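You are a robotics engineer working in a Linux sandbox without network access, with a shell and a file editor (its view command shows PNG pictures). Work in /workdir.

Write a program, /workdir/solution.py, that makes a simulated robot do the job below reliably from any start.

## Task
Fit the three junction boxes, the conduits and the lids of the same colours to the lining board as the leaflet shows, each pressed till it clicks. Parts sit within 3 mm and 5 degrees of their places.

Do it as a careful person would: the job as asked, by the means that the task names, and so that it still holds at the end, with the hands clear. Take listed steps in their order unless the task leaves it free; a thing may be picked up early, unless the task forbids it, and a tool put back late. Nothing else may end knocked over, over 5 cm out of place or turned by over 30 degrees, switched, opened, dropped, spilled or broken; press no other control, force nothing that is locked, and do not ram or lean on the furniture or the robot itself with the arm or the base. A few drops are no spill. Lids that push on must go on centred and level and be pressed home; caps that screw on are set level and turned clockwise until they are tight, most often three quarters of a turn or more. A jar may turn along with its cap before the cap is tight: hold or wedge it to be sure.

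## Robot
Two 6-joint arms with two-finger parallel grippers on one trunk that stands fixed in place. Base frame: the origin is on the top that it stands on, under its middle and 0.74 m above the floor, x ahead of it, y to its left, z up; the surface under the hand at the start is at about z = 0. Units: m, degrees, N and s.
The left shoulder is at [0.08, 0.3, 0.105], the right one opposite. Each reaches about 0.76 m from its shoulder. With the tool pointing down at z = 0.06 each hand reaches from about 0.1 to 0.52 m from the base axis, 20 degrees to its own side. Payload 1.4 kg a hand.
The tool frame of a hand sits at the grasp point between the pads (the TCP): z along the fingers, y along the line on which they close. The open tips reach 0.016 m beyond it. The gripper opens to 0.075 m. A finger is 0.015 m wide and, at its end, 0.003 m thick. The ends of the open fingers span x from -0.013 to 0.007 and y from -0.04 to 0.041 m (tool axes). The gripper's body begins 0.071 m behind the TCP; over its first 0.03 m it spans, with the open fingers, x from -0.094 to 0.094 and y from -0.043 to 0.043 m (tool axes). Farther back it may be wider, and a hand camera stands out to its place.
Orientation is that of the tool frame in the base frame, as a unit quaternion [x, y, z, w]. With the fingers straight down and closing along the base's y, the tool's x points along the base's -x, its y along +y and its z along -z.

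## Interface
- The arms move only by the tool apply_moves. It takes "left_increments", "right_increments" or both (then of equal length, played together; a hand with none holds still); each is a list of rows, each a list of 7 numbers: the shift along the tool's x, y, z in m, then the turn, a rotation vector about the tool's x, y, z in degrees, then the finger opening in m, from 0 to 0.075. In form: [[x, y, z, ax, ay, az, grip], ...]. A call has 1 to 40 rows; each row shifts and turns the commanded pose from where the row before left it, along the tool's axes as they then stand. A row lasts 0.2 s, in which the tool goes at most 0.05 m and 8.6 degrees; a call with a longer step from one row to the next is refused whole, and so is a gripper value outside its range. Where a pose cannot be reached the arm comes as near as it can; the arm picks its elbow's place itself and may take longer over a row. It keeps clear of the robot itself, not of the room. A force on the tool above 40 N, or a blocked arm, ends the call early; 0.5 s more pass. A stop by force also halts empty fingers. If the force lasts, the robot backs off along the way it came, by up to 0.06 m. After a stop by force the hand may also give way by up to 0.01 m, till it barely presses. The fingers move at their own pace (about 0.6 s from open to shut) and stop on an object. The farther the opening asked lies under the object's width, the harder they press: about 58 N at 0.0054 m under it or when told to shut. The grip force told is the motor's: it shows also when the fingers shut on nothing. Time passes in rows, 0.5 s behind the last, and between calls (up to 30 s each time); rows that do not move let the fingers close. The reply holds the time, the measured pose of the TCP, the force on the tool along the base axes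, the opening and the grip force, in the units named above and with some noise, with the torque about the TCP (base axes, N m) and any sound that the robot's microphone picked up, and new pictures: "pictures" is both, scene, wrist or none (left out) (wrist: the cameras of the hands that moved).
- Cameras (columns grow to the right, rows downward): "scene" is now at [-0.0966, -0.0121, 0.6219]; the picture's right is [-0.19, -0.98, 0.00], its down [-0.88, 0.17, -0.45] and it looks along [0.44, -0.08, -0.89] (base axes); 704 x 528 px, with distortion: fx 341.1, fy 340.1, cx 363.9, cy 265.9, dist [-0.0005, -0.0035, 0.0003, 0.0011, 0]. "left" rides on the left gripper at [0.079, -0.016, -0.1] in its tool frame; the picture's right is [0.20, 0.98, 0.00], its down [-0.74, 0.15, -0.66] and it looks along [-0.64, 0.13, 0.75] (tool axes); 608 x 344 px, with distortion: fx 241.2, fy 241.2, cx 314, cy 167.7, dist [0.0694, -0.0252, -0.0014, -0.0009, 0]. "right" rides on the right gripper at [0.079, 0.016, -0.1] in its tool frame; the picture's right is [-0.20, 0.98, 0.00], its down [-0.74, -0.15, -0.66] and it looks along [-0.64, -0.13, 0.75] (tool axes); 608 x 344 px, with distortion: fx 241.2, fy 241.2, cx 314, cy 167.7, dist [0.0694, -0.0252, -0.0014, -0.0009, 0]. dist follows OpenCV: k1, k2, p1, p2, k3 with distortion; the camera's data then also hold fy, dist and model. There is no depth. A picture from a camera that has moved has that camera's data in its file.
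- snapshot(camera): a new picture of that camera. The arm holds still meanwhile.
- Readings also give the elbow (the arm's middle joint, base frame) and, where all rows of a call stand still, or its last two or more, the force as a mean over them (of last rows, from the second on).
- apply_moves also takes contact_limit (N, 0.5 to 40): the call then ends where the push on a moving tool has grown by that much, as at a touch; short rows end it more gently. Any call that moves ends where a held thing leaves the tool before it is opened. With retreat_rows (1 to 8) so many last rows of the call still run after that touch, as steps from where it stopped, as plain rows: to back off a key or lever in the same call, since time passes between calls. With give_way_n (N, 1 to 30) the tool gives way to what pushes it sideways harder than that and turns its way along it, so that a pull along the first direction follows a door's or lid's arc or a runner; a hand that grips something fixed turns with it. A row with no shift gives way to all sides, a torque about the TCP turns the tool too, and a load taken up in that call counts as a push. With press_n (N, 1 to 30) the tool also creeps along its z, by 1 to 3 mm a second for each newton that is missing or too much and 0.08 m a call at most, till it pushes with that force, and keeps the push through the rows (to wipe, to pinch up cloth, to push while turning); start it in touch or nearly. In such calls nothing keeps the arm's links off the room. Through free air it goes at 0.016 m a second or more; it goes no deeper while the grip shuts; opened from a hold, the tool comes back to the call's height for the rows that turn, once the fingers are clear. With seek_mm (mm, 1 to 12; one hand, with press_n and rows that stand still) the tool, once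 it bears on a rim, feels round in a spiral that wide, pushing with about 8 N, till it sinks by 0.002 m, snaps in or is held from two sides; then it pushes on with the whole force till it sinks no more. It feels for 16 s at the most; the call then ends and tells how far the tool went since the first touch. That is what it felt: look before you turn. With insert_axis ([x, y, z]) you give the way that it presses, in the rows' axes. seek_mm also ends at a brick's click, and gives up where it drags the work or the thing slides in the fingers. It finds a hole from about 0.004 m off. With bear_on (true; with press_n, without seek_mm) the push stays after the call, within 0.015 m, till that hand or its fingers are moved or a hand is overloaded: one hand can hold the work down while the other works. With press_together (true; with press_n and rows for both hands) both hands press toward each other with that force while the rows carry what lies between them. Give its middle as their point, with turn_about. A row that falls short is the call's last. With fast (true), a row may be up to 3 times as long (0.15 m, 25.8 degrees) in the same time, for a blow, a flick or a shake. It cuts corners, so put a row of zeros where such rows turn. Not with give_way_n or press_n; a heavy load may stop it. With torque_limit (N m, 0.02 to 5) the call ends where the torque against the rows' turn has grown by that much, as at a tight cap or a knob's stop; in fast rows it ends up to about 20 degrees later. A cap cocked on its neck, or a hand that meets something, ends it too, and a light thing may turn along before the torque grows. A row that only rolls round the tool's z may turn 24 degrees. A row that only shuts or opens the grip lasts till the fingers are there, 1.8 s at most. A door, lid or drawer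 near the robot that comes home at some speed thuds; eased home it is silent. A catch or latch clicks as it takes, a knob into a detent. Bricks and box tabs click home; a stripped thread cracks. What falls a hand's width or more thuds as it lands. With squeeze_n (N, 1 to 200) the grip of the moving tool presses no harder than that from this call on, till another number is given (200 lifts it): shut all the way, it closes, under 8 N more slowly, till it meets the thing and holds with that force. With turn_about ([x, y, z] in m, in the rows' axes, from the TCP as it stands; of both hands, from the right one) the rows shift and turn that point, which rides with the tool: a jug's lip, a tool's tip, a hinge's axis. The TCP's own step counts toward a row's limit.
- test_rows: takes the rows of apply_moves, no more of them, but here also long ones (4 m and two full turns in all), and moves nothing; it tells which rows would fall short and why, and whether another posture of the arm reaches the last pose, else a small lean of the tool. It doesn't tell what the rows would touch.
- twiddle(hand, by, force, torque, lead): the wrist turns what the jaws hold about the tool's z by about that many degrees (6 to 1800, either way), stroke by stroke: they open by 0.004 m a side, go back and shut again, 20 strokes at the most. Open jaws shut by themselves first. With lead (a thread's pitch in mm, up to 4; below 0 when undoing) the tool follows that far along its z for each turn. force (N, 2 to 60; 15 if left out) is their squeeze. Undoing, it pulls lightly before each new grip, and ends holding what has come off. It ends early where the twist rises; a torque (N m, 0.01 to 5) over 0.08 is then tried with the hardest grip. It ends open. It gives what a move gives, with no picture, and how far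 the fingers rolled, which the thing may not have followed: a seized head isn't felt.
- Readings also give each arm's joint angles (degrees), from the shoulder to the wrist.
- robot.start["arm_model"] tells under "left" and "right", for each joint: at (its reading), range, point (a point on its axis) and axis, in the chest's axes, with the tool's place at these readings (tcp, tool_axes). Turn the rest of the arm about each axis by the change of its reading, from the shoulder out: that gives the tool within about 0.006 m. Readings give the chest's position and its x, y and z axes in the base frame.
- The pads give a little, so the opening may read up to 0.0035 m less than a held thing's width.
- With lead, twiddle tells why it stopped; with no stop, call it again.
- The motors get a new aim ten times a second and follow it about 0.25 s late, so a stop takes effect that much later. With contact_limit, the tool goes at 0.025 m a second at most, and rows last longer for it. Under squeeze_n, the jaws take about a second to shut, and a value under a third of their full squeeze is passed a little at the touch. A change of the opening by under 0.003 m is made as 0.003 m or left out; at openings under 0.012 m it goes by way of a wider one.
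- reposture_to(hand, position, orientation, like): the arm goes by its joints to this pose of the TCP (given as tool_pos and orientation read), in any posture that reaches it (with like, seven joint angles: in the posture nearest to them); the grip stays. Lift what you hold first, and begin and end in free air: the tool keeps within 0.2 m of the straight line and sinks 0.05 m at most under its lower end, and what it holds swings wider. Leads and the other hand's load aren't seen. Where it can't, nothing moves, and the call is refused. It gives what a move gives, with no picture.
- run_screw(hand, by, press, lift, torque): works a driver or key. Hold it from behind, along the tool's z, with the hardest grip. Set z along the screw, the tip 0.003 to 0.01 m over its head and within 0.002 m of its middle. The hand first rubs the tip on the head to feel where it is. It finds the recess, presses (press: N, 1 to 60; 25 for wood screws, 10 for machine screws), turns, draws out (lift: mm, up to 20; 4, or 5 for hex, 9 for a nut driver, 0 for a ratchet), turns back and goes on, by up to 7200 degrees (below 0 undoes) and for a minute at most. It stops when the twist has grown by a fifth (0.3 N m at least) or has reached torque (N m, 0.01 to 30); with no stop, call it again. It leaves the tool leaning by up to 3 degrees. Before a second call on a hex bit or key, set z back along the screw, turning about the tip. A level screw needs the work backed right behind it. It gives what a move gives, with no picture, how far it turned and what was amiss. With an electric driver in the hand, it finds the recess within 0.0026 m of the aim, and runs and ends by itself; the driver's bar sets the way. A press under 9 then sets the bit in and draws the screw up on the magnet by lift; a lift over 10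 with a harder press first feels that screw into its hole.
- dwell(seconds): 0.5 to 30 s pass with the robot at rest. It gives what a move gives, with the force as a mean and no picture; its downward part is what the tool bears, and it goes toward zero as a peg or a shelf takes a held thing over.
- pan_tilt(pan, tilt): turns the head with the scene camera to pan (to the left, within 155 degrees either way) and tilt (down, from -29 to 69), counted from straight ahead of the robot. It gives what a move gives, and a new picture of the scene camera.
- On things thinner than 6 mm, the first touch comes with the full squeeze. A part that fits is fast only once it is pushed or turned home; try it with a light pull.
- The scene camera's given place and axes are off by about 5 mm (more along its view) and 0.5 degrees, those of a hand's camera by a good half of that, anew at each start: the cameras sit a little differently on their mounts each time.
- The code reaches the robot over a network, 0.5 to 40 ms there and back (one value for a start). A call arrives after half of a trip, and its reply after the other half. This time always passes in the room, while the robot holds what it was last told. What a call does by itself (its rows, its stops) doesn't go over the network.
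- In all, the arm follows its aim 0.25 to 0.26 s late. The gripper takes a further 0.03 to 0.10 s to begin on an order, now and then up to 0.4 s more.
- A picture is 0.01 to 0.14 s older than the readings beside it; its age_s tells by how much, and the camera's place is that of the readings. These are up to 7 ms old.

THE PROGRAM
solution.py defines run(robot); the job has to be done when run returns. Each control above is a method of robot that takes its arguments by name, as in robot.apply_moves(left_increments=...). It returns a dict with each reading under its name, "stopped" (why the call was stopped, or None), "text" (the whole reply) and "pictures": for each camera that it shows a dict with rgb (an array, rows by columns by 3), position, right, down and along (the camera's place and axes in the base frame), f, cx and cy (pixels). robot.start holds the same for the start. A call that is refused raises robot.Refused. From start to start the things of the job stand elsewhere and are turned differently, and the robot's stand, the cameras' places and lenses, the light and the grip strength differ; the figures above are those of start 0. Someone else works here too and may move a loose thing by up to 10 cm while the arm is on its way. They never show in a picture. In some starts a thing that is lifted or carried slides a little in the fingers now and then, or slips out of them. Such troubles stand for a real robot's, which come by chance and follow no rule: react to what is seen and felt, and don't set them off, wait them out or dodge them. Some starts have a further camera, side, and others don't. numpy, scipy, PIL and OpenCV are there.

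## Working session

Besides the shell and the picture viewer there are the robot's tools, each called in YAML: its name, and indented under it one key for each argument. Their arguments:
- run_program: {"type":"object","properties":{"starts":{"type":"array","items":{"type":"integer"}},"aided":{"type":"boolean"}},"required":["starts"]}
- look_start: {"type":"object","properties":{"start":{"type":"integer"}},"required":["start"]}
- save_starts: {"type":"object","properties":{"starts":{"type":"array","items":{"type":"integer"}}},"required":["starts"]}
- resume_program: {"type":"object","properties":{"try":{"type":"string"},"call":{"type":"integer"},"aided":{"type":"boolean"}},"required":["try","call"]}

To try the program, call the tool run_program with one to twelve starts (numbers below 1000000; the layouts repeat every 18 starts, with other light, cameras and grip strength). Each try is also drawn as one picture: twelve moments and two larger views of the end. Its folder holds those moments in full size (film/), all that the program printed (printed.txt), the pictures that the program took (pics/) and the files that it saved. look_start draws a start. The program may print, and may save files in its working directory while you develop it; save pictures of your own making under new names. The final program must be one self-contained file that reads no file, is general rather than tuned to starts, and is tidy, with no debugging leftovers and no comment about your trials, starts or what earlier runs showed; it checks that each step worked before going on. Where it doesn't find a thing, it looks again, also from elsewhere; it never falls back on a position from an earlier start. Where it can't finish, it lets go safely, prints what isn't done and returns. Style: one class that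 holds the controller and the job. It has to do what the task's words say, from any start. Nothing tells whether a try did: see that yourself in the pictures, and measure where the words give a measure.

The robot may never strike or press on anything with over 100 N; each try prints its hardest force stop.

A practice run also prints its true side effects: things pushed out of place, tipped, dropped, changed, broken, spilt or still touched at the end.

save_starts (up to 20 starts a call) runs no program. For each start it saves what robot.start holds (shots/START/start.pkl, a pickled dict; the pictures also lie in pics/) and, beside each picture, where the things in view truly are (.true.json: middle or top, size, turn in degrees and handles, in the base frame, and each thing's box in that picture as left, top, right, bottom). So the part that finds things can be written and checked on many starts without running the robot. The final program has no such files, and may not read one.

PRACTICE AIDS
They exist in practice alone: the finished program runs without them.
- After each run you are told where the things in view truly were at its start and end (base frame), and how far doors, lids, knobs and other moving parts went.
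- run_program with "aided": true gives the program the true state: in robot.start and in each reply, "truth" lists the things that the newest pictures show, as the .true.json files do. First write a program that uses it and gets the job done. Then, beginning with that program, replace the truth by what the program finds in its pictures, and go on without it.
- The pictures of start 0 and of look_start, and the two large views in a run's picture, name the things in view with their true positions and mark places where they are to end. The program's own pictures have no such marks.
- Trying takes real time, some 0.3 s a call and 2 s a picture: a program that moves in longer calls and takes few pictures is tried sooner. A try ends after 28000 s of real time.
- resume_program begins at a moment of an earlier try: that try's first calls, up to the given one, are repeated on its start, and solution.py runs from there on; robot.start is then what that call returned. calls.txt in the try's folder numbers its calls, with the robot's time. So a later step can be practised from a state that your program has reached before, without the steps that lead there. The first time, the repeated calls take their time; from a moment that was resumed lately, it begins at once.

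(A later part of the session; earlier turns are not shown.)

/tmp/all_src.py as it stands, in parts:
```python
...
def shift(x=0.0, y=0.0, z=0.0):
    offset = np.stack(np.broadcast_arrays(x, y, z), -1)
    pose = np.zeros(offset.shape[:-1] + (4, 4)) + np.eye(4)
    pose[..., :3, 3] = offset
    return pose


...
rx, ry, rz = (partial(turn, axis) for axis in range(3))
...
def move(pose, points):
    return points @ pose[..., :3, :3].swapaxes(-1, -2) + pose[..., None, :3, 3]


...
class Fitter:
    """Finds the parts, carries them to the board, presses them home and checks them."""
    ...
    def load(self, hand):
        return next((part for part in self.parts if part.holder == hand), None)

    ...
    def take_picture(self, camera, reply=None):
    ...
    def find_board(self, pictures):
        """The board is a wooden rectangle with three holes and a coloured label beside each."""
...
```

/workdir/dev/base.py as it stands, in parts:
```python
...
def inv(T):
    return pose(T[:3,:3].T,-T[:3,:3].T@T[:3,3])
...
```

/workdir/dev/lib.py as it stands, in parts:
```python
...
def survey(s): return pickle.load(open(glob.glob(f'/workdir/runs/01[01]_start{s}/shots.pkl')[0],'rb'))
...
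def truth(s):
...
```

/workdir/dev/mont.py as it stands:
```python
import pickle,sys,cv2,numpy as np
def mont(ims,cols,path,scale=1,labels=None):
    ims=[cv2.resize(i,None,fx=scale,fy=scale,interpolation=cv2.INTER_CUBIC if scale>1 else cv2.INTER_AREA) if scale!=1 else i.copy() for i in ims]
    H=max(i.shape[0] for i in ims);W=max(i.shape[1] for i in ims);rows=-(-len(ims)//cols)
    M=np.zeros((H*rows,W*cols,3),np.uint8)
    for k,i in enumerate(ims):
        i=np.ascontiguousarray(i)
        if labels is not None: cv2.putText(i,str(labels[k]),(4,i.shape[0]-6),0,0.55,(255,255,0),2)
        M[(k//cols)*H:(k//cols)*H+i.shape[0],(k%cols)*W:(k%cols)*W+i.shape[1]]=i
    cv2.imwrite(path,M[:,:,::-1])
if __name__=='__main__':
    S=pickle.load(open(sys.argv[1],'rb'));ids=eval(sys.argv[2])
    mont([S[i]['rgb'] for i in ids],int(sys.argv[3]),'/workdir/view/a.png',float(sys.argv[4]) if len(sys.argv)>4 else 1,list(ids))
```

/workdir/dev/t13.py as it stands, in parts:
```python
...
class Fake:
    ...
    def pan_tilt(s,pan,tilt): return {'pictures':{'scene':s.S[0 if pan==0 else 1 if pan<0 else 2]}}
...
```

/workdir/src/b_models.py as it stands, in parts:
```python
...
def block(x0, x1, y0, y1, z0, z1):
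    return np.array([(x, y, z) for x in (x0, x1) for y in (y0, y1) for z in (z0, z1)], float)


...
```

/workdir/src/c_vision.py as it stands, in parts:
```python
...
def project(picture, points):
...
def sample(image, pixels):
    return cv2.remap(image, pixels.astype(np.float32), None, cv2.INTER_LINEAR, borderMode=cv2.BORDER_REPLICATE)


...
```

```bash
cd /workdir; cat src/e_survey.py; cat dev/lib.py dev/t13.py
```

```text
    # ------------------------------------------------------------ finding things

    def survey(self):
        """Park both arms and find everything loose with the head camera."""
        self.park()
        pictures = [self.take_picture('scene', self.robot.pan_tilt(pan=pan, tilt=55)) for pan in (38, -38, 0)]
        if self.board.pose is None and not self.find_board(pictures):
            return False
        for picture in pictures:
            picture.pose = self.camera_pose('scene', picture.given, self.error['scene'])
        self.find_furniture(pictures)
        loose = [part for part in self.parts if not part.fitted]
        for part in loose:
            part.pose = None
        for colour in COLOURS:
            self.find_coloured(pictures, [part for part in loose if part.material == colour])
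        self.find_conduits(pictures, [part for part in loose if part.kind == 'conduit'])
        return True

    @staticmethod
    def best_picture(pictures, thing):
        return max(pictures, key=lambda picture: (lambda at: at[2] / norm(at))((inv(picture.pose) @ thing.pose)[:3, 3]))

    def find_board(self, pictures):
        """The board is a wooden rectangle with three holes and a coloured label beside each."""
        grid, resample = plan_view(pictures, BOARD_TOP, 0.006)
        patches = [(WOOD, -1, -135, 135, -220, 220), (WOOD, 2, -115, 115, -200, 200)]
        for colour, (x, y) in HOLES.items():
            label = np.sign(y) * 173
            patches += [(WOOD, -3, x - 24, x + 24, y - 24, y + 24), (colour, 20, x - 20, x + 20, label - 6, label + 6)]
        views = [resample([picture.looks[material] for picture in pictures]) for material in range(WOOD + 1)]
        self.board.pose = best_overlay(views, grid, patches, range(0, 360, 5))[1]
        self.board.doubt = spread((12, 12, 0.01), (0.001, 0.001, 3))
        if not self.sight(pictures[-1], self.board):
            self.board.pose = None
            return False
        self.board.doubt = FIXED
        return True

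    def hidden(self, pictures, resample, things):
        """Plan view of where these things cover the table."""
        return resample([render(picture, [(thing.model, inv(picture.pose) @ thing.pose) for thing in things], 2)[2] >= 0
                         for picture in pictures])

    def find_furniture(self, pictures):
        """The leaflet is told by its lower row of drawings, the rack as the wood that is left over."""
        drawings = [(0, 2, -100, -47, 115, 187), (0, 2, -97, -47, 15, 90), (0, 2, -83, -28, -90, -10), (0, 2, -97, -30, -192, -110)]
        known = [self.board]
        for thing, height, patches in ((self.leaflet, 0.06, drawings + [(0, -1, -120, 10, -215, 215)]),
                                       (self.rack, 0.012, [(0, 2, -42, 42, -88, 88), (0, -1, -60, 60, -105, 105)])):
            grid, resample = plan_view(pictures, height, 0.004)
            wood = resample([ramp(picture.warmth, 0.2, 0.32) * picture.looks[WOOD] for picture in pictures])
            wood *= 1 - self.hidden(pictures, resample, known)
            score, pose = best_overlay([wood], grid, patches, range(-45, 46, 3))
            if score > 0.3:
                thing.pose, thing.doubt = shift(z=-height) @ pose, spread((4, 4, 0.1), (0.1, 0.1, 1.5))
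                self.sight(self.best_picture(pictures, thing), thing, least=0.3)
                known.append(thing)

    def find_coloured(self, pictures, parts):
        """Give the blobs of one colour to the parts whose outlines cover them best."""
        parts, cell = list(parts), 0.002
        grid, resample = plan_view(pictures, 0.0, cell)
        while parts:
            colour = parts[0].material
            own = resample([picture.looks[colour] for picture in pictures])
            unclear = resample([np.maximum(picture.looks[:WOOD].sum(0), ramp(-picture.light, -3.6, -3.2)) for picture in pictures])
            claimed = [thing for thing in self.standing() if thing is self.leaflet or getattr(thing, 'material', None) == colour]
            evidence = (own - 1 + unclear) * (1 - self.hidden(pictures, resample, claimed))
            _, _, stats, centres = cv2.connectedComponentsWithStats((evidence > 0).astype(np.uint8))
            choices = []
            for column, row in centres[1:][stats[1:, cv2.CC_STAT_AREA] * cell ** 2 > 0.001].astype(int):
                spot = SimpleNamespace(pose=shift(*grid[row, column]))
                eye = self.best_picture(pictures, spot).pose[:3, 3]
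                window = np.s_[max(row - 60, 0):row + 60, max(column - 60, 0):column + 60]
                for part in parts:
                    for pose in spot.pose @ rz(np.arange(0, 90, 10)) @ shift(z=part.rest):
                        corners = move(pose, part.model.corners)
                        shadow = (eye + (corners - eye) * eye[2] / (eye[2] - corners[:, 2:]))[:, :2]
                        middle, outline = shadow.mean(0), np.zeros((101, 101), np.float32)
                        cv2.fillConvexPoly(outline, cv2.convexHull(((shadow - middle) / cell + 50.5)[:, ::-1].astype(np.int32)), 1)
                        score = cv2.filter2D(evidence[window], -1, outline, borderType=cv2.BORDER_CONSTANT)
                        if score.max() > 0.4 * outline.sum():
                            offset = (grid[window].reshape(-1, 3)[score.argmax(), :2] - middle) * (1 - pose[2, 3] / eye[2])
                            choices.append((score.max(), part, shift(*offset) @ pose))
            if not choices:
                return
            _, part, part.pose = max(choices, key=lambda choice: choice[0])
            part.doubt = spread((3, 3, 0.3), (0.1, 0.1, 6))
            self.sight(self.best_picture(pictures, part), part, rz([0, 90, 180, 270] if part.kind == 'box' else [0]), 0.3)
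            part.doubt = ON_TABLE
            parts = [other for other in parts if other is not part]

    def find_conduits(self, pictures, parts):
        """Conduits are grey ridges that are lighter than the table beside them; the longest is taken first."""
        height, cell = 0.016, 0.003
        grid, resample = plan_view(pictures, height, cell)
        light = resample([picture.light for picture in pictures])
        ridge = cv2.morphologyEx(light, cv2.MORPH_TOPHAT, cv2.getStructuringElement(cv2.MORPH_ELLIPSE, (11, 11)))
        grey = 1 - resample([np.minimum(picture.looks[:WOOD + 1].sum(0), 1) for picture in pictures])
        on_rack = self.hidden(pictures, resample, [thing for thing in self.standing() if thing is self.rack])
        covered = self.hidden(pictures, resample, [thing for thing in self.standing(self.rack)])
        evidence = (2 * np.maximum(ramp(ridge, 0.03, 0.15), on_rack) * grey - 1) * (1 - covered) - 0.2 * covered
        evidence[(light == 0) | (grid[..., 0] > 0.68)] = -1
        for part in sorted(parts, key=lambda part: -part.length):
            half = 500 * part.length
            patches = [(0, 1, -half, half, -4, 4), (1, -0.5, half + 5, half + 35, -4, 4), (1, -0.5, -half - 35, -half - 5, -4, 4)]
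            score, pose = best_overlay([evidence, np.maximum(evidence, 0)], grid, patches, range(0, 180, 3))
            part.score = score
            if score > 0.15:
                local = move(inv(pose), grid)
                evidence[(abs(local[..., 0]) < part.length / 2 + 0.01) & (abs(local[..., 1]) < 0.012)] = -0.5
                part.pose = pose
                self.lay_down(part, self.best_picture(pictures, part).pose[:3, 3], 0.005)

    def lay_down(self, part, eye, above):
        """Slide a conduit along the lines of sight till it rests on the table or the rack."""
        places = np.linspace(-0.5, 0.5, 41) * part.length
        seen = move(part.pose, np.outer(places, (1, 0, 0)))
        heights = np.full(len(places), part.rest)
        for _ in range(2):
            points = eye + (seen - eye) * ((heights + above - eye[2]) / (seen[:, 2] - eye[2]))[:, None]
            props = np.full(len(places), part.rest)
            if self.rack.pose is not None:
                x, y, _ = abs(move(inv(self.rack.pose), points)).T
                props += (y < 0.088) * (x < 0.04) * np.where(x > 0.024, 0.012, 0.003)
            slopes = np.linspace(-0.25, 0.25, 101)
            middles = (props - np.outer(slopes, places)).max(1)
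            best = np.argmin(middles + 1e-4 * abs(slopes))
            heights = middles[best] + slopes[best] * places
        along = points[-1] - points[0]
        part.pose = shift(*points[20, :2], heights[20]) @ rz(np.degrees(np.arctan2(along[1], along[0]))) @ ry(-np.degrees(slopes[best]))
        part.doubt = spread((8, 6, 4), (0.01, 3, 3)) if props.max() > part.rest else spread((8, 6, 0.7), (0.01, 0.5, 3))

import glob,pickle,sys,time,os
_src=''.join(open(f).read() for f in sorted(glob.glob('/workdir/src/[a-y]_*.py')))
open('/tmp/all_src.py','w').write(_src)
exec(compile(_src,'/tmp/all_src.py','exec'))
from mont import mont
np.set_printoptions(precision=4,suppress=True,linewidth=170)
def survey(s): return pickle.load(open(glob.glob(f'/workdir/runs/01[01]_start{s}/shots.pkl')[0],'rb'))
def draw(rgb,p,scene,scale=2,im=None,col=(255,0,255)):
    if im is None: im=cv2.resize(rgb,None,fx=scale,fy=scale,interpolation=cv2.INTER_CUBIC)
    e=visible_edges(p,scene,most=9000)
    if e is not None:
        for u in e.pixels:
            x,y=np.round((u+0.5)*scale-0.5).astype(int);im[y:y+2,x:x+2]=col
    return im
def xyz(T): return np.r_[T[:3,3]*1000,Rotation.from_matrix(T[:3,:3]).as_euler('xyz',degrees=True)].round(1)
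import json
def truth(s):
    out={}
    for f in glob.glob(f'/workdir/shots/{s%18}/pics/*.true.json'):
        for t in json.load(open(f))['things']: out[(t['name'],tuple(t['centre']))]=t
    if s>=18 and s<36:
        for sh in survey(s):
            T=sh['truth'];T=T['things'] if isinstance(T,dict) else T
            for t in T or []:
                if not any(k[0]==t['name'] and np.allclose(k[1],t['centre'],atol=0.005) for k in out): out[(t['name'],tuple(t['centre']))]=t
    return list(out.values())
from lib import *
class Fake:
    def __init__(s,n):
        s.start=pickle.load(open(f'../shots/{n%18}/start.pkl','rb'));s.S=survey(n)
    def pan_tilt(s,pan,tilt): return {'pictures':{'scene':s.S[0 if pan==0 else 1 if pan<0 else 2]}}
Fitter.park=lambda s:None
def check(F,n):
    out=[]
    T=truth(n)
    for t in F.parts+[F.leaflet]:
        nm={'box':'junction box','lid':'box lid'}.get(getattr(t,'kind',''),t.name)
        if t.pose is None: out.append(t.name+' MISSING');continue
        c=[x for x in T if x['name']==nm]
        if not c: continue
        x=min(c,key=lambda x:norm(np.array(x['centre'][:2])-t.pose[:2,3]));d=(t.pose[:3,3]-x['centre'])*1000;yaw=xyz(t.pose)[5]-x['yaw']
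        if 'conduit' in nm: yaw=(yaw+(0 if nm[0]=='s' else 90))%180-90;out.append('%s %.0f,%.0f,%.0f/%.0f(%.2f)'%(nm[0],*d,yaw,t.score))
        elif nm=='junction box': out.append('%.0f,%.0f/%.0f'%(*d[:2],(yaw+180)%360-180))
        else: out.append('%.0f,%.0f/%.0f'%(*d[:2],(yaw+45)%90-45))
    return ' | '.join(out)
if __name__=='__main__':
  for n in eval(sys.argv[1]):
    F=Fitter(Fake(n));t0=time.time();F.survey()
    print(n,'%.0fs'%(time.time()-t0),check(F,n),'rack',xyz(inv(F.board.pose)@F.rack.pose)[[0,1,5]],flush=True)
    pickle.dump({t.name:(t.pose,t.doubt) for t in F.standing()},open(f'/tmp/world{n}.pkl','wb'))
```

```bash
cd /workdir; cat dev/base.py dev/e5.py dev/mont.py; ls runs; ls start0/pics; cat start0/pics/000_scene.true.json 2>/dev/null | head -50
```

```text
import numpy as np, cv2, pickle, time
from scipy.spatial.transform import Rotation as Rot
np.set_printoptions(precision=4,suppress=True,linewidth=170)
SIDE={'left':1.0,'right':-1.0}
def pose(R=None,p=(0,0,0)):
    T=np.eye(4)
    if R is not None: T[:3,:3]=R
    T[:3,3]=p
    return T
def inv(T):
    return pose(T[:3,:3].T,-T[:3,:3].T@T[:3,3])
def rot(v):
    return cv2.Rodrigues(np.asarray(v,float))[0]
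def rx(d): return rot([np.radians(d),0,0])
def ry(d): return rot([0,np.radians(d),0])
def rz(d): return rot([0,0,np.radians(d)])
def rotvec(R): return Rot.from_matrix(R).as_rotvec()
def apply(T,P): return np.asarray(P)@T[:3,:3].T+T[:3,3]
DOWN=np.diag([-1.,1,-1])
UP,FORE,BEND=0.264,np.hypot(0.245,0.06),np.degrees(np.arctan2(0.06,0.245))
LO=np.array([-140,-80,8,-82,-80,-112.]);HI=np.array([140,110,168,82,80,112.])
def frames(h,q):
    a,s,e,w,b,c=q
    T=pose(rz(a),(0.06,0.3*SIDE[h],0.105))
    S=T@pose(ry(s),(0.02,0,0)); E=S@pose(ry(e-90),(0,0,UP)); W=E@pose(ry(w-90),(0.245,0,0.06))
    B=W@pose(rx(b),(0,0,-0.074)); C=B@pose(rz(c))
    return S,E,W,B,C@pose(DOWN,(-0.044,0,-0.1663))
def fk(h,q): return frames(h,q)[-1]
def ik(h,T):
    z=T[:3,2]
    W=apply(T,(-0.044,0,-0.1663))-(0.06,0.3*SIDE[h],0.105)
    a=np.arctan2(W[1],W[0]); er=np.array([np.cos(a),np.sin(a),0]); et=np.array([-er[1],er[0],0])
    b=np.arcsin(np.clip(z@et,-1,1)); out=np.arctan2(z@er,-z[2])
    r=W@er-0.074*np.sin(out)-0.02; u=W[2]+0.074*np.cos(out)
    d=np.hypot(r,u); k=(UP**2+d*d-FORE**2)/(2*UP*d)
    if abs(k)>0.995: return None
    s=np.arctan2(r,u)-np.arccos(k)
    f=np.degrees(np.arctan2(r-UP*np.sin(s),u-UP*np.cos(s)))
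    s=np.degrees(s); e=f+BEND-s; w=180-np.degrees(out)-s-e
    M=(rz(np.degrees(a))@ry(-np.degrees(out))@rx(np.degrees(b))).T@T[:3,:3]@DOWN
    return np.array([np.degrees(a),s,e,w,np.degrees(b),np.degrees(np.arctan2(M[1,0],M[0,0]))])
def slack(q): return -99 if q is None else float(np.minimum(q-LO,HI-q).min())
def joints(h,r):
    j=r[h+'_joint angles'];s=SIDE[h]
    return np.array([-s*j[0],j[1],j[3],j[4],s*(j[5]-90),s*j[6]])
def cam_pose(p):
    R=np.array([p['right'],p['down'],p['along']]).T
    u,_,v=np.linalg.svd(R)
    return pose(u@v,p['position'])
class Ctl:
    def __init__(s,robot):
        s.robot=robot;s.r=robot.start;s.grip={h:0.075 for h in SIDE};s.shots=[]
        s.cmd={h:s.tool(h) for h in SIDE}
    def tool(s,h): return pose(Rot.from_quat(s.r[h+'_orientation']).as_matrix(),s.r[h+'_tool_pos'])
    def q(s,h): return joints(h,s.r)
    def play(s,h,poses,**kw):
        for i in range(0,len(poses),40):
            rows=[]
            for T in poses[i:i+40]:
                D=inv(s.cmd[h])@T;d=D[:3,3].round(4);v=np.degrees(rotvec(D[:3,:3])).round(1);s.cmd[h]=s.cmd[h]@pose(rot(np.radians(v)),d)
                rows.append([*map(float,d),*map(float,v),s.grip[h]])
            s.r=s.robot.apply_moves(**{h+'_increments':rows},pictures='none',**kw)
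            ex={k:v for k,v in s.r.items() if k not in s.robot.start and k!='truth' and 'joints allow' not in k and 'mean' not in k}
            if ex or s.r['stopped']: print('   NOTE',s.r['stopped'],ex)
            if s.r['stopped']: break
        return s.r
    def jmove(s,h,q,step=0.035):
        q0=ik(h,s.cmd[h]);n=1
        while True:
            P=[fk(h,q0+(q-q0)*i/n) for i in range(n+1)]
            if all(np.linalg.norm(a[:3,3]-b[:3,3])<step and np.linalg.norm(rotvec(a[:3,:3].T@b[:3,:3]))<np.radians(8) for a,b in zip(P,P[1:])): break
            n+=1
        return s.play(h,P[1:])
    def line(s,h,T,step=0.02,**kw):
        A=s.cmd[h];v=rotvec(A[:3,:3].T@T[:3,:3]);d=T[:3,3]-A[:3,3]
        n=int(max(np.linalg.norm(d)/step,np.degrees(np.linalg.norm(v))/7))+1
        return s.play(h,[pose(A[:3,:3]@rot(v*i/n),A[:3,3]+d*i/n) for i in range(1,n+1)],**kw)
    def snap(s,c,tag=''):
        r=s.robot.snapshot(camera=c);p=dict(r['pictures'][c]);p['cam']=c;p['tag']=tag;p['truth']=r.get('truth')
        p['read']={k:v for k,v in s.r.items() if k not in('pictures','truth')};p['cmd']=dict(s.cmd)
        s.shots.append(p);return p
    def save(s): pickle.dump(s.shots,open('shots.pkl','wb'))
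def project(p,P):
    """P in camera frame -> pixels"""
    k1,k2,p1,p2,k3=p['dist'];z=np.maximum(P[...,2],1e-3);x=P[...,0]/z;y=P[...,1]/z
    r=np.minimum(x*x+y*y,3.0);g=1+r*(k1+r*(k2+r*k3))
    return np.stack([p['f']*(x*g+2*p1*x*y+p2*(r+2*x*x))+p['cx'],p['fy']*(y*g+p1*(r+2*y*y)+2*p2*x*y)+p['cy']],-1)
def rays(p,uv):
    K=np.array([[p['f'],0,p['cx']],[0,p['fy'],p['cy']],[0,0,1.]])
    n=cv2.undistortPointsIter(np.asarray(uv,float).reshape(-1,1,2),K,np.asarray(p['dist'],float),None,None,(3,20,1e-6)).reshape(-1,2)
    return np.c_[n,np.ones(len(n))]
def on_plane(p,C,uv,z):
    d=rays(p,uv)@C[:3,:3].T
    return C[:3,3]+d*((z-C[2,3])/d[:,2])[:,None]
def topview(p,C,z,xr,yr,res):
    X,Y=np.meshgrid(np.arange(xr[1],xr[0],-res),np.arange(yr[1],yr[0],-res),indexing='ij')
    uv=project(p,apply(inv(C),np.stack([X,Y,np.full_like(X,z)],-1))).astype(np.float32)
    return cv2.remap(p['rgb'],uv[...,0],uv[...,1],cv2.INTER_CUBIC)
_log=open('log.txt','w')
def log(*a): print(*a,file=_log,flush=True)
def run(robot):
    c=Ctl(robot)
    for h,s in SIDE.items():
        q=c.q(h);c.jmove(h,np.array([q[0],-15,85,70,0,0.]));c.jmove(h,np.array([s*135,-15,85,70,0,0.]));c.jmove(h,np.array([s*137,38,50,75,0,0.]))
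    for pan,tilt in((0,55),(-45,55),(45,55)):
        r=robot.pan_tilt(pan=pan,tilt=tilt);p=dict(r['pictures']['scene']);p['truth']=r.get('truth');p['cam']='scene';c.shots.append(p)
    c.save()
import pickle,sys,cv2,numpy as np
def mont(ims,cols,path,scale=1,labels=None):
    ims=[cv2.resize(i,None,fx=scale,fy=scale,interpolation=cv2.INTER_CUBIC if scale>1 else cv2.INTER_AREA) if scale!=1 else i.copy() for i in ims]
    H=max(i.shape[0] for i in ims);W=max(i.shape[1] for i in ims);rows=-(-len(ims)//cols)
    M=np.zeros((H*rows,W*cols,3),np.uint8)
    for k,i in enumerate(ims):
        i=np.ascontiguousarray(i)
        if labels is not None: cv2.putText(i,str(labels[k]),(4,i.shape[0]-6),0,0.55,(255,255,0),2)
        M[(k//cols)*H:(k//cols)*H+i.shape[0],(k%cols)*W:(k%cols)*W+i.shape[1]]=i
    cv2.imwrite(path,M[:,:,::-1])
if __name__=='__main__':
    S=pickle.load(open(sys.argv[1],'rb'));ids=eval(sys.argv[2])
    mont([S[i]['rgb'] for i in ids],int(sys.argv[3]),'/workdir/view/a.png',float(sys.argv[4]) if len(sys.argv)>4 else 1,list(ids))
002_start16
003_start16
004_start16
005_start16
006_start16
006_start3
007_start16
008_start16
009_start16
010_start18
010_start19
010_start20
010_start21
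010_start22
010_start23
010_start24
010_start25
010_start26
011_start27
011_start28
011_start29
011_start30
011_start31
011_start32
011_start33
011_start34
011_start35
000_left.json
000_left.png
000_right.json
000_right.png
000_scene.json
000_scene.png
```

View /workdir/start0/pics/000_scene.png

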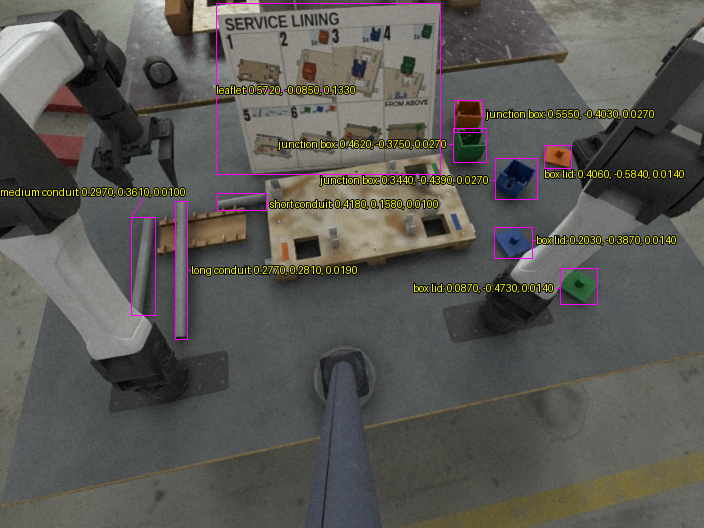

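```bash
cd /workdir/dev; cat > t14.py <<'E'
from lib import *
ims=[]
for n in range(18,36):
    T=truth(n)
    im=np.full((330,560,3),255,np.uint8)
    def px(x,y): return int(280-y*350),int(290-x*350)
    B=pickle.load(open(f'/tmp/world{n}.pkl','rb')) if os.path.exists(f'/tmp/world{n}.pkl') else {}
    def poly(P,col,t=-1): cv2.fillConvexPoly(im,cv2.convexHull(np.array([px(*p[:2]) for p in P],np.int32)),col)
    for y in(-.3,.3): cv2.circle(im,px(0.06,y),14,(0,0,0),-1)
    if 'board' in B: poly(move(B['board'][0],block(-115,115,-200,200,0,1)/1000),(220,190,140))
    if 'rack' in B: poly(move(B['rack'][0],block(-40,40,-88,88,0,1)/1000),(200,150,100))
    for t in T:
        P=shift(*t['centre'])@rz(t['yaw']);s=np.array(t['size'])*500
        col={'junction box':(255,0,0),'box lid':(0,0,255),'leaflet':(200,200,200)}.get(t['name'],(90,90,90))
        poly(move(P,block(-s[0],s[0],-s[1],s[1],0,1)/1000),col)
    ims.append(im)
mont(ims,3,'../view/a.png',1,[n%18 for n in range(18,36)])
print(truth(18)[:3])
E
python3 t14.py; ls /tmp/world*
```

```text
[{'name': 'junction box', 'centre': [0.555, -0.403, 0.027], 'size': [0.056, 0.056, 0.053], 'yaw': 74.0, 'tilt': 0, 'foot_top_z': [0.0, 0.053]}, {'name': 'box lid', 'centre': [0.406, -0.584, 0.014], 'size': [0.056, 0.056, 0.028], 'yaw': 58.0, 'tilt': 0, 'foot_top_z': [0.0, 0.028]}, {'name': 'junction box', 'centre': [0.344, -0.439, 0.027], 'size': [0.056, 0.056, 0.053], 'yaw': 38.0, 'tilt': 0, 'foot_top_z': [0.0, 0.053]}]
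/tmp/world18.pkl
/tmp/world19.pkl
/tmp/world20.pkl
/tmp/world21.pkl
/tmp/world22.pkl
/tmp/world23.pkl
/tmp/world24.pkl
/tmp/world25.pkl
/tmp/world26.pkl
/tmp/world27.pkl
/tmp/world28.pkl
/tmp/world29.pkl
/tmp/world30.pkl
/tmp/world31.pkl
/tmp/world32.pkl
/tmp/world33.pkl
/tmp/world34.pkl
/tmp/world35.pkl
```

View /workdir/view/a.png

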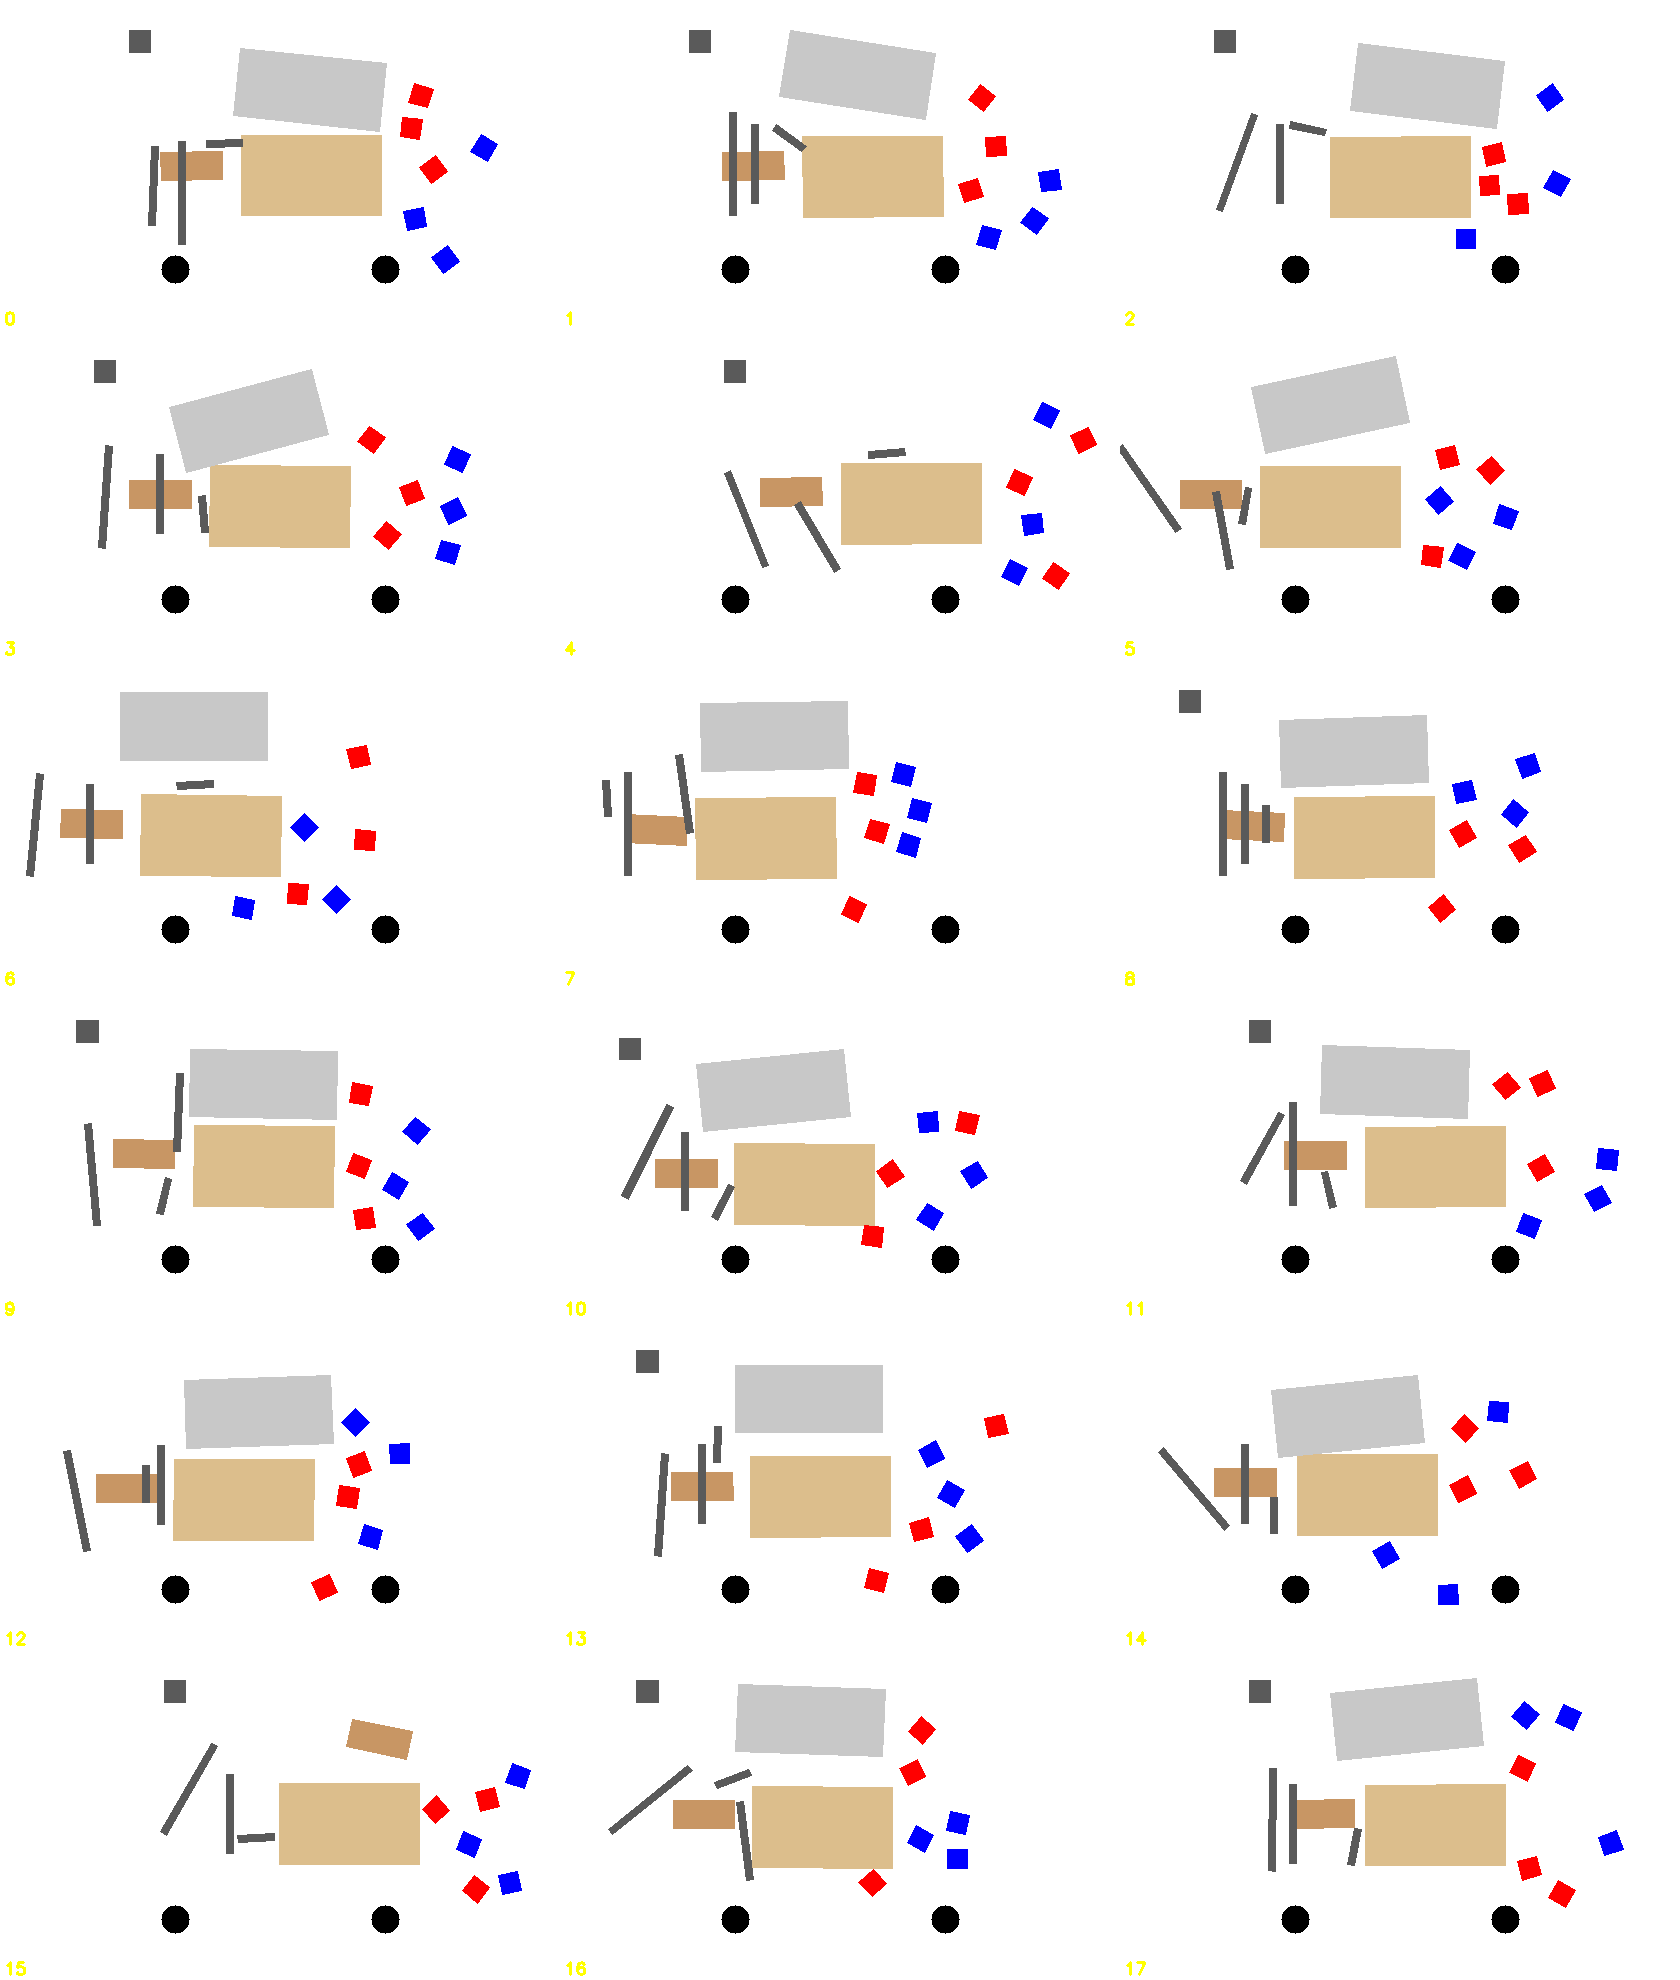

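```bash
cd /workdir/dev; cat > t15.py <<'E'
from lib import *
for n in (18,22,33,24):
    print(n,[(t['name'],t['centre'],t['size']) for t in truth(n) if t['name'] not in('junction box','box lid') and 'conduit' not in t['name']])
mont([survey(n)[0]['rgb'] for n in (22,33,19,30)],2,'../view/a.png',1,[22,33,19,30])
E
python3 t15.py
```

```text
18 [('insulating tape', [0.71, 0.4, 0.01], [0.062, 0.062, 0.019]), ('leaflet', [0.572, -0.085, 0.133], [0.42, 0.193, 0.265])]
22 [('insulating tape', [0.71, 0.3, 0.01], [0.062, 0.062, 0.019])]
33 [('insulating tape', [0.71, 0.3, 0.01], [0.062, 0.062, 0.019])]
24 [('leaflet', [0.639, 0.246, 0.133], [0.42, 0.193, 0.265])]
```

View /workdir/view/a.png

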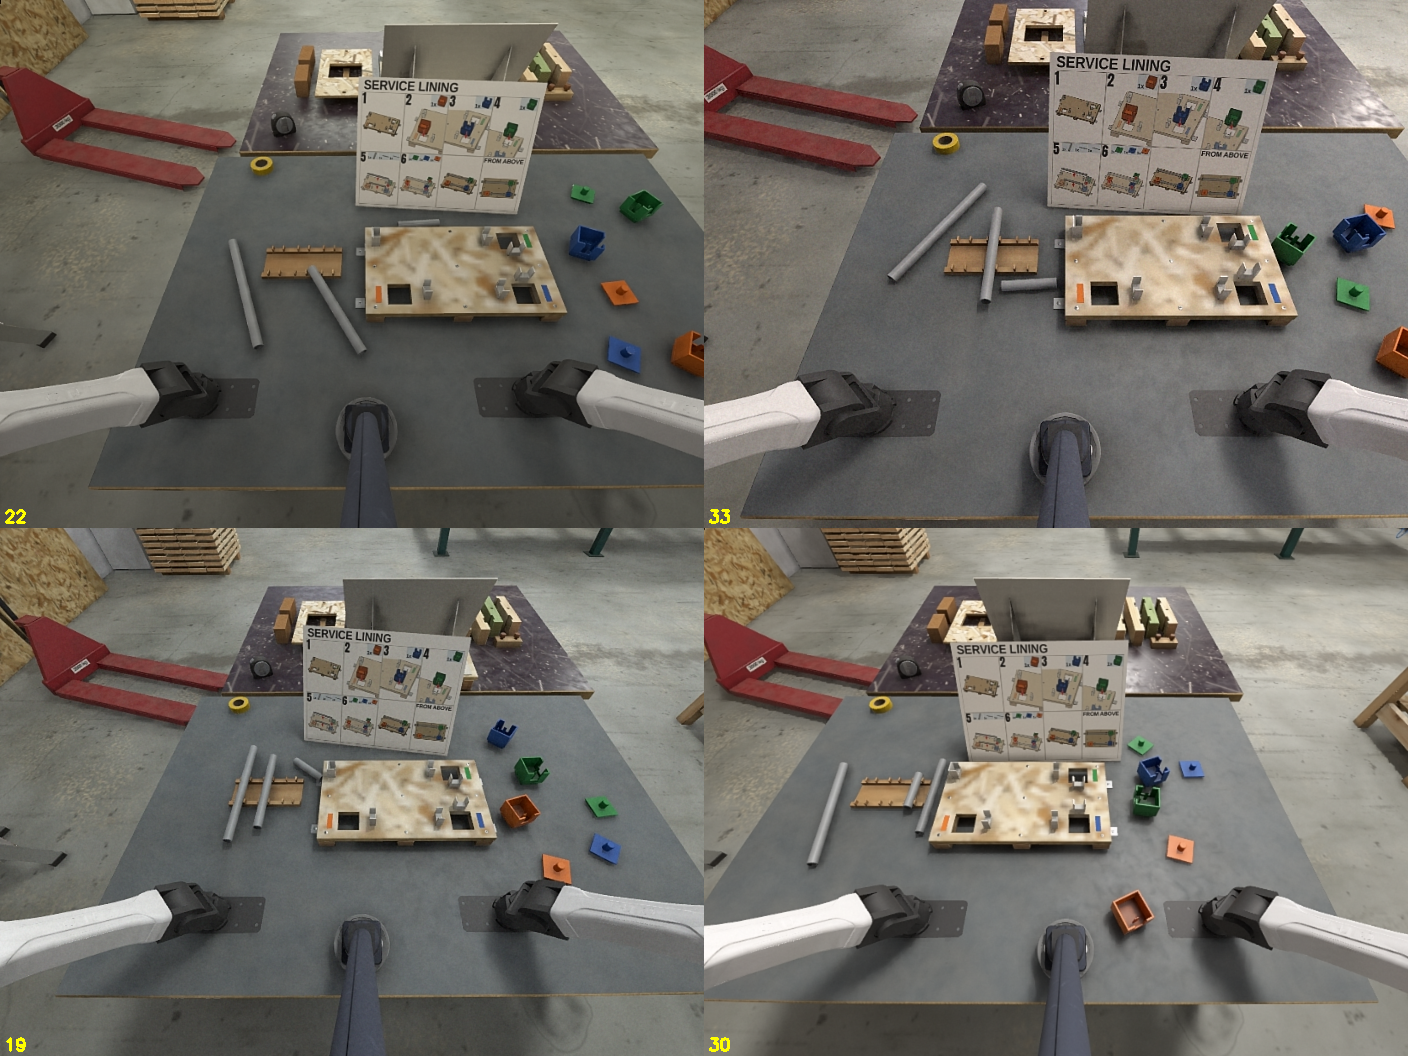

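```bash
cd /workdir/dev; cat > t16.py <<'E'
from t13 import *
ims=[]
for n in (18,19,30,24,28,32):
    F=Fitter(Fake(n));P=[F.take_picture('scene',F.robot.pan_tilt(p,55)) for p in (38,-38,0)];F.find_board(P)
    t=[t for t in truth(n) if t['name']=='leaflet'][0];L=shift(*t['centre'][:2])@rz(t['yaw']-(0 if abs(t['yaw'])<45 else np.sign(t['yaw'])*90))
    p=P[2];rgb=survey(n)[0]['rgb']
    z,y=np.meshgrid(np.arange(280,-10,-1.),np.arange(230,-230,-1.),indexing='ij')
    G=np.stack([142*z/265-92,y,z],-1)/1000
    im=sample(rgb,project(p,move(inv(p.pose)@L,G.reshape(-1,3)).reshape(G.shape)))
    for k in range(0,280,50): im[280-k-1,::3]=(255,0,255)
    for k in range(-200,201,50): im[::3,230-k]=(255,0,255)
    ims.append(im);print(n,t['yaw'])
mont(ims,3,'../view/a.png',1.2)
E
OMP_NUM_THREADS=1 python3 t16.py
```

```text
18 -96.0
19 -99.0
30 -88.0
24 -90.0
28 -84.0
32 -84.0
```

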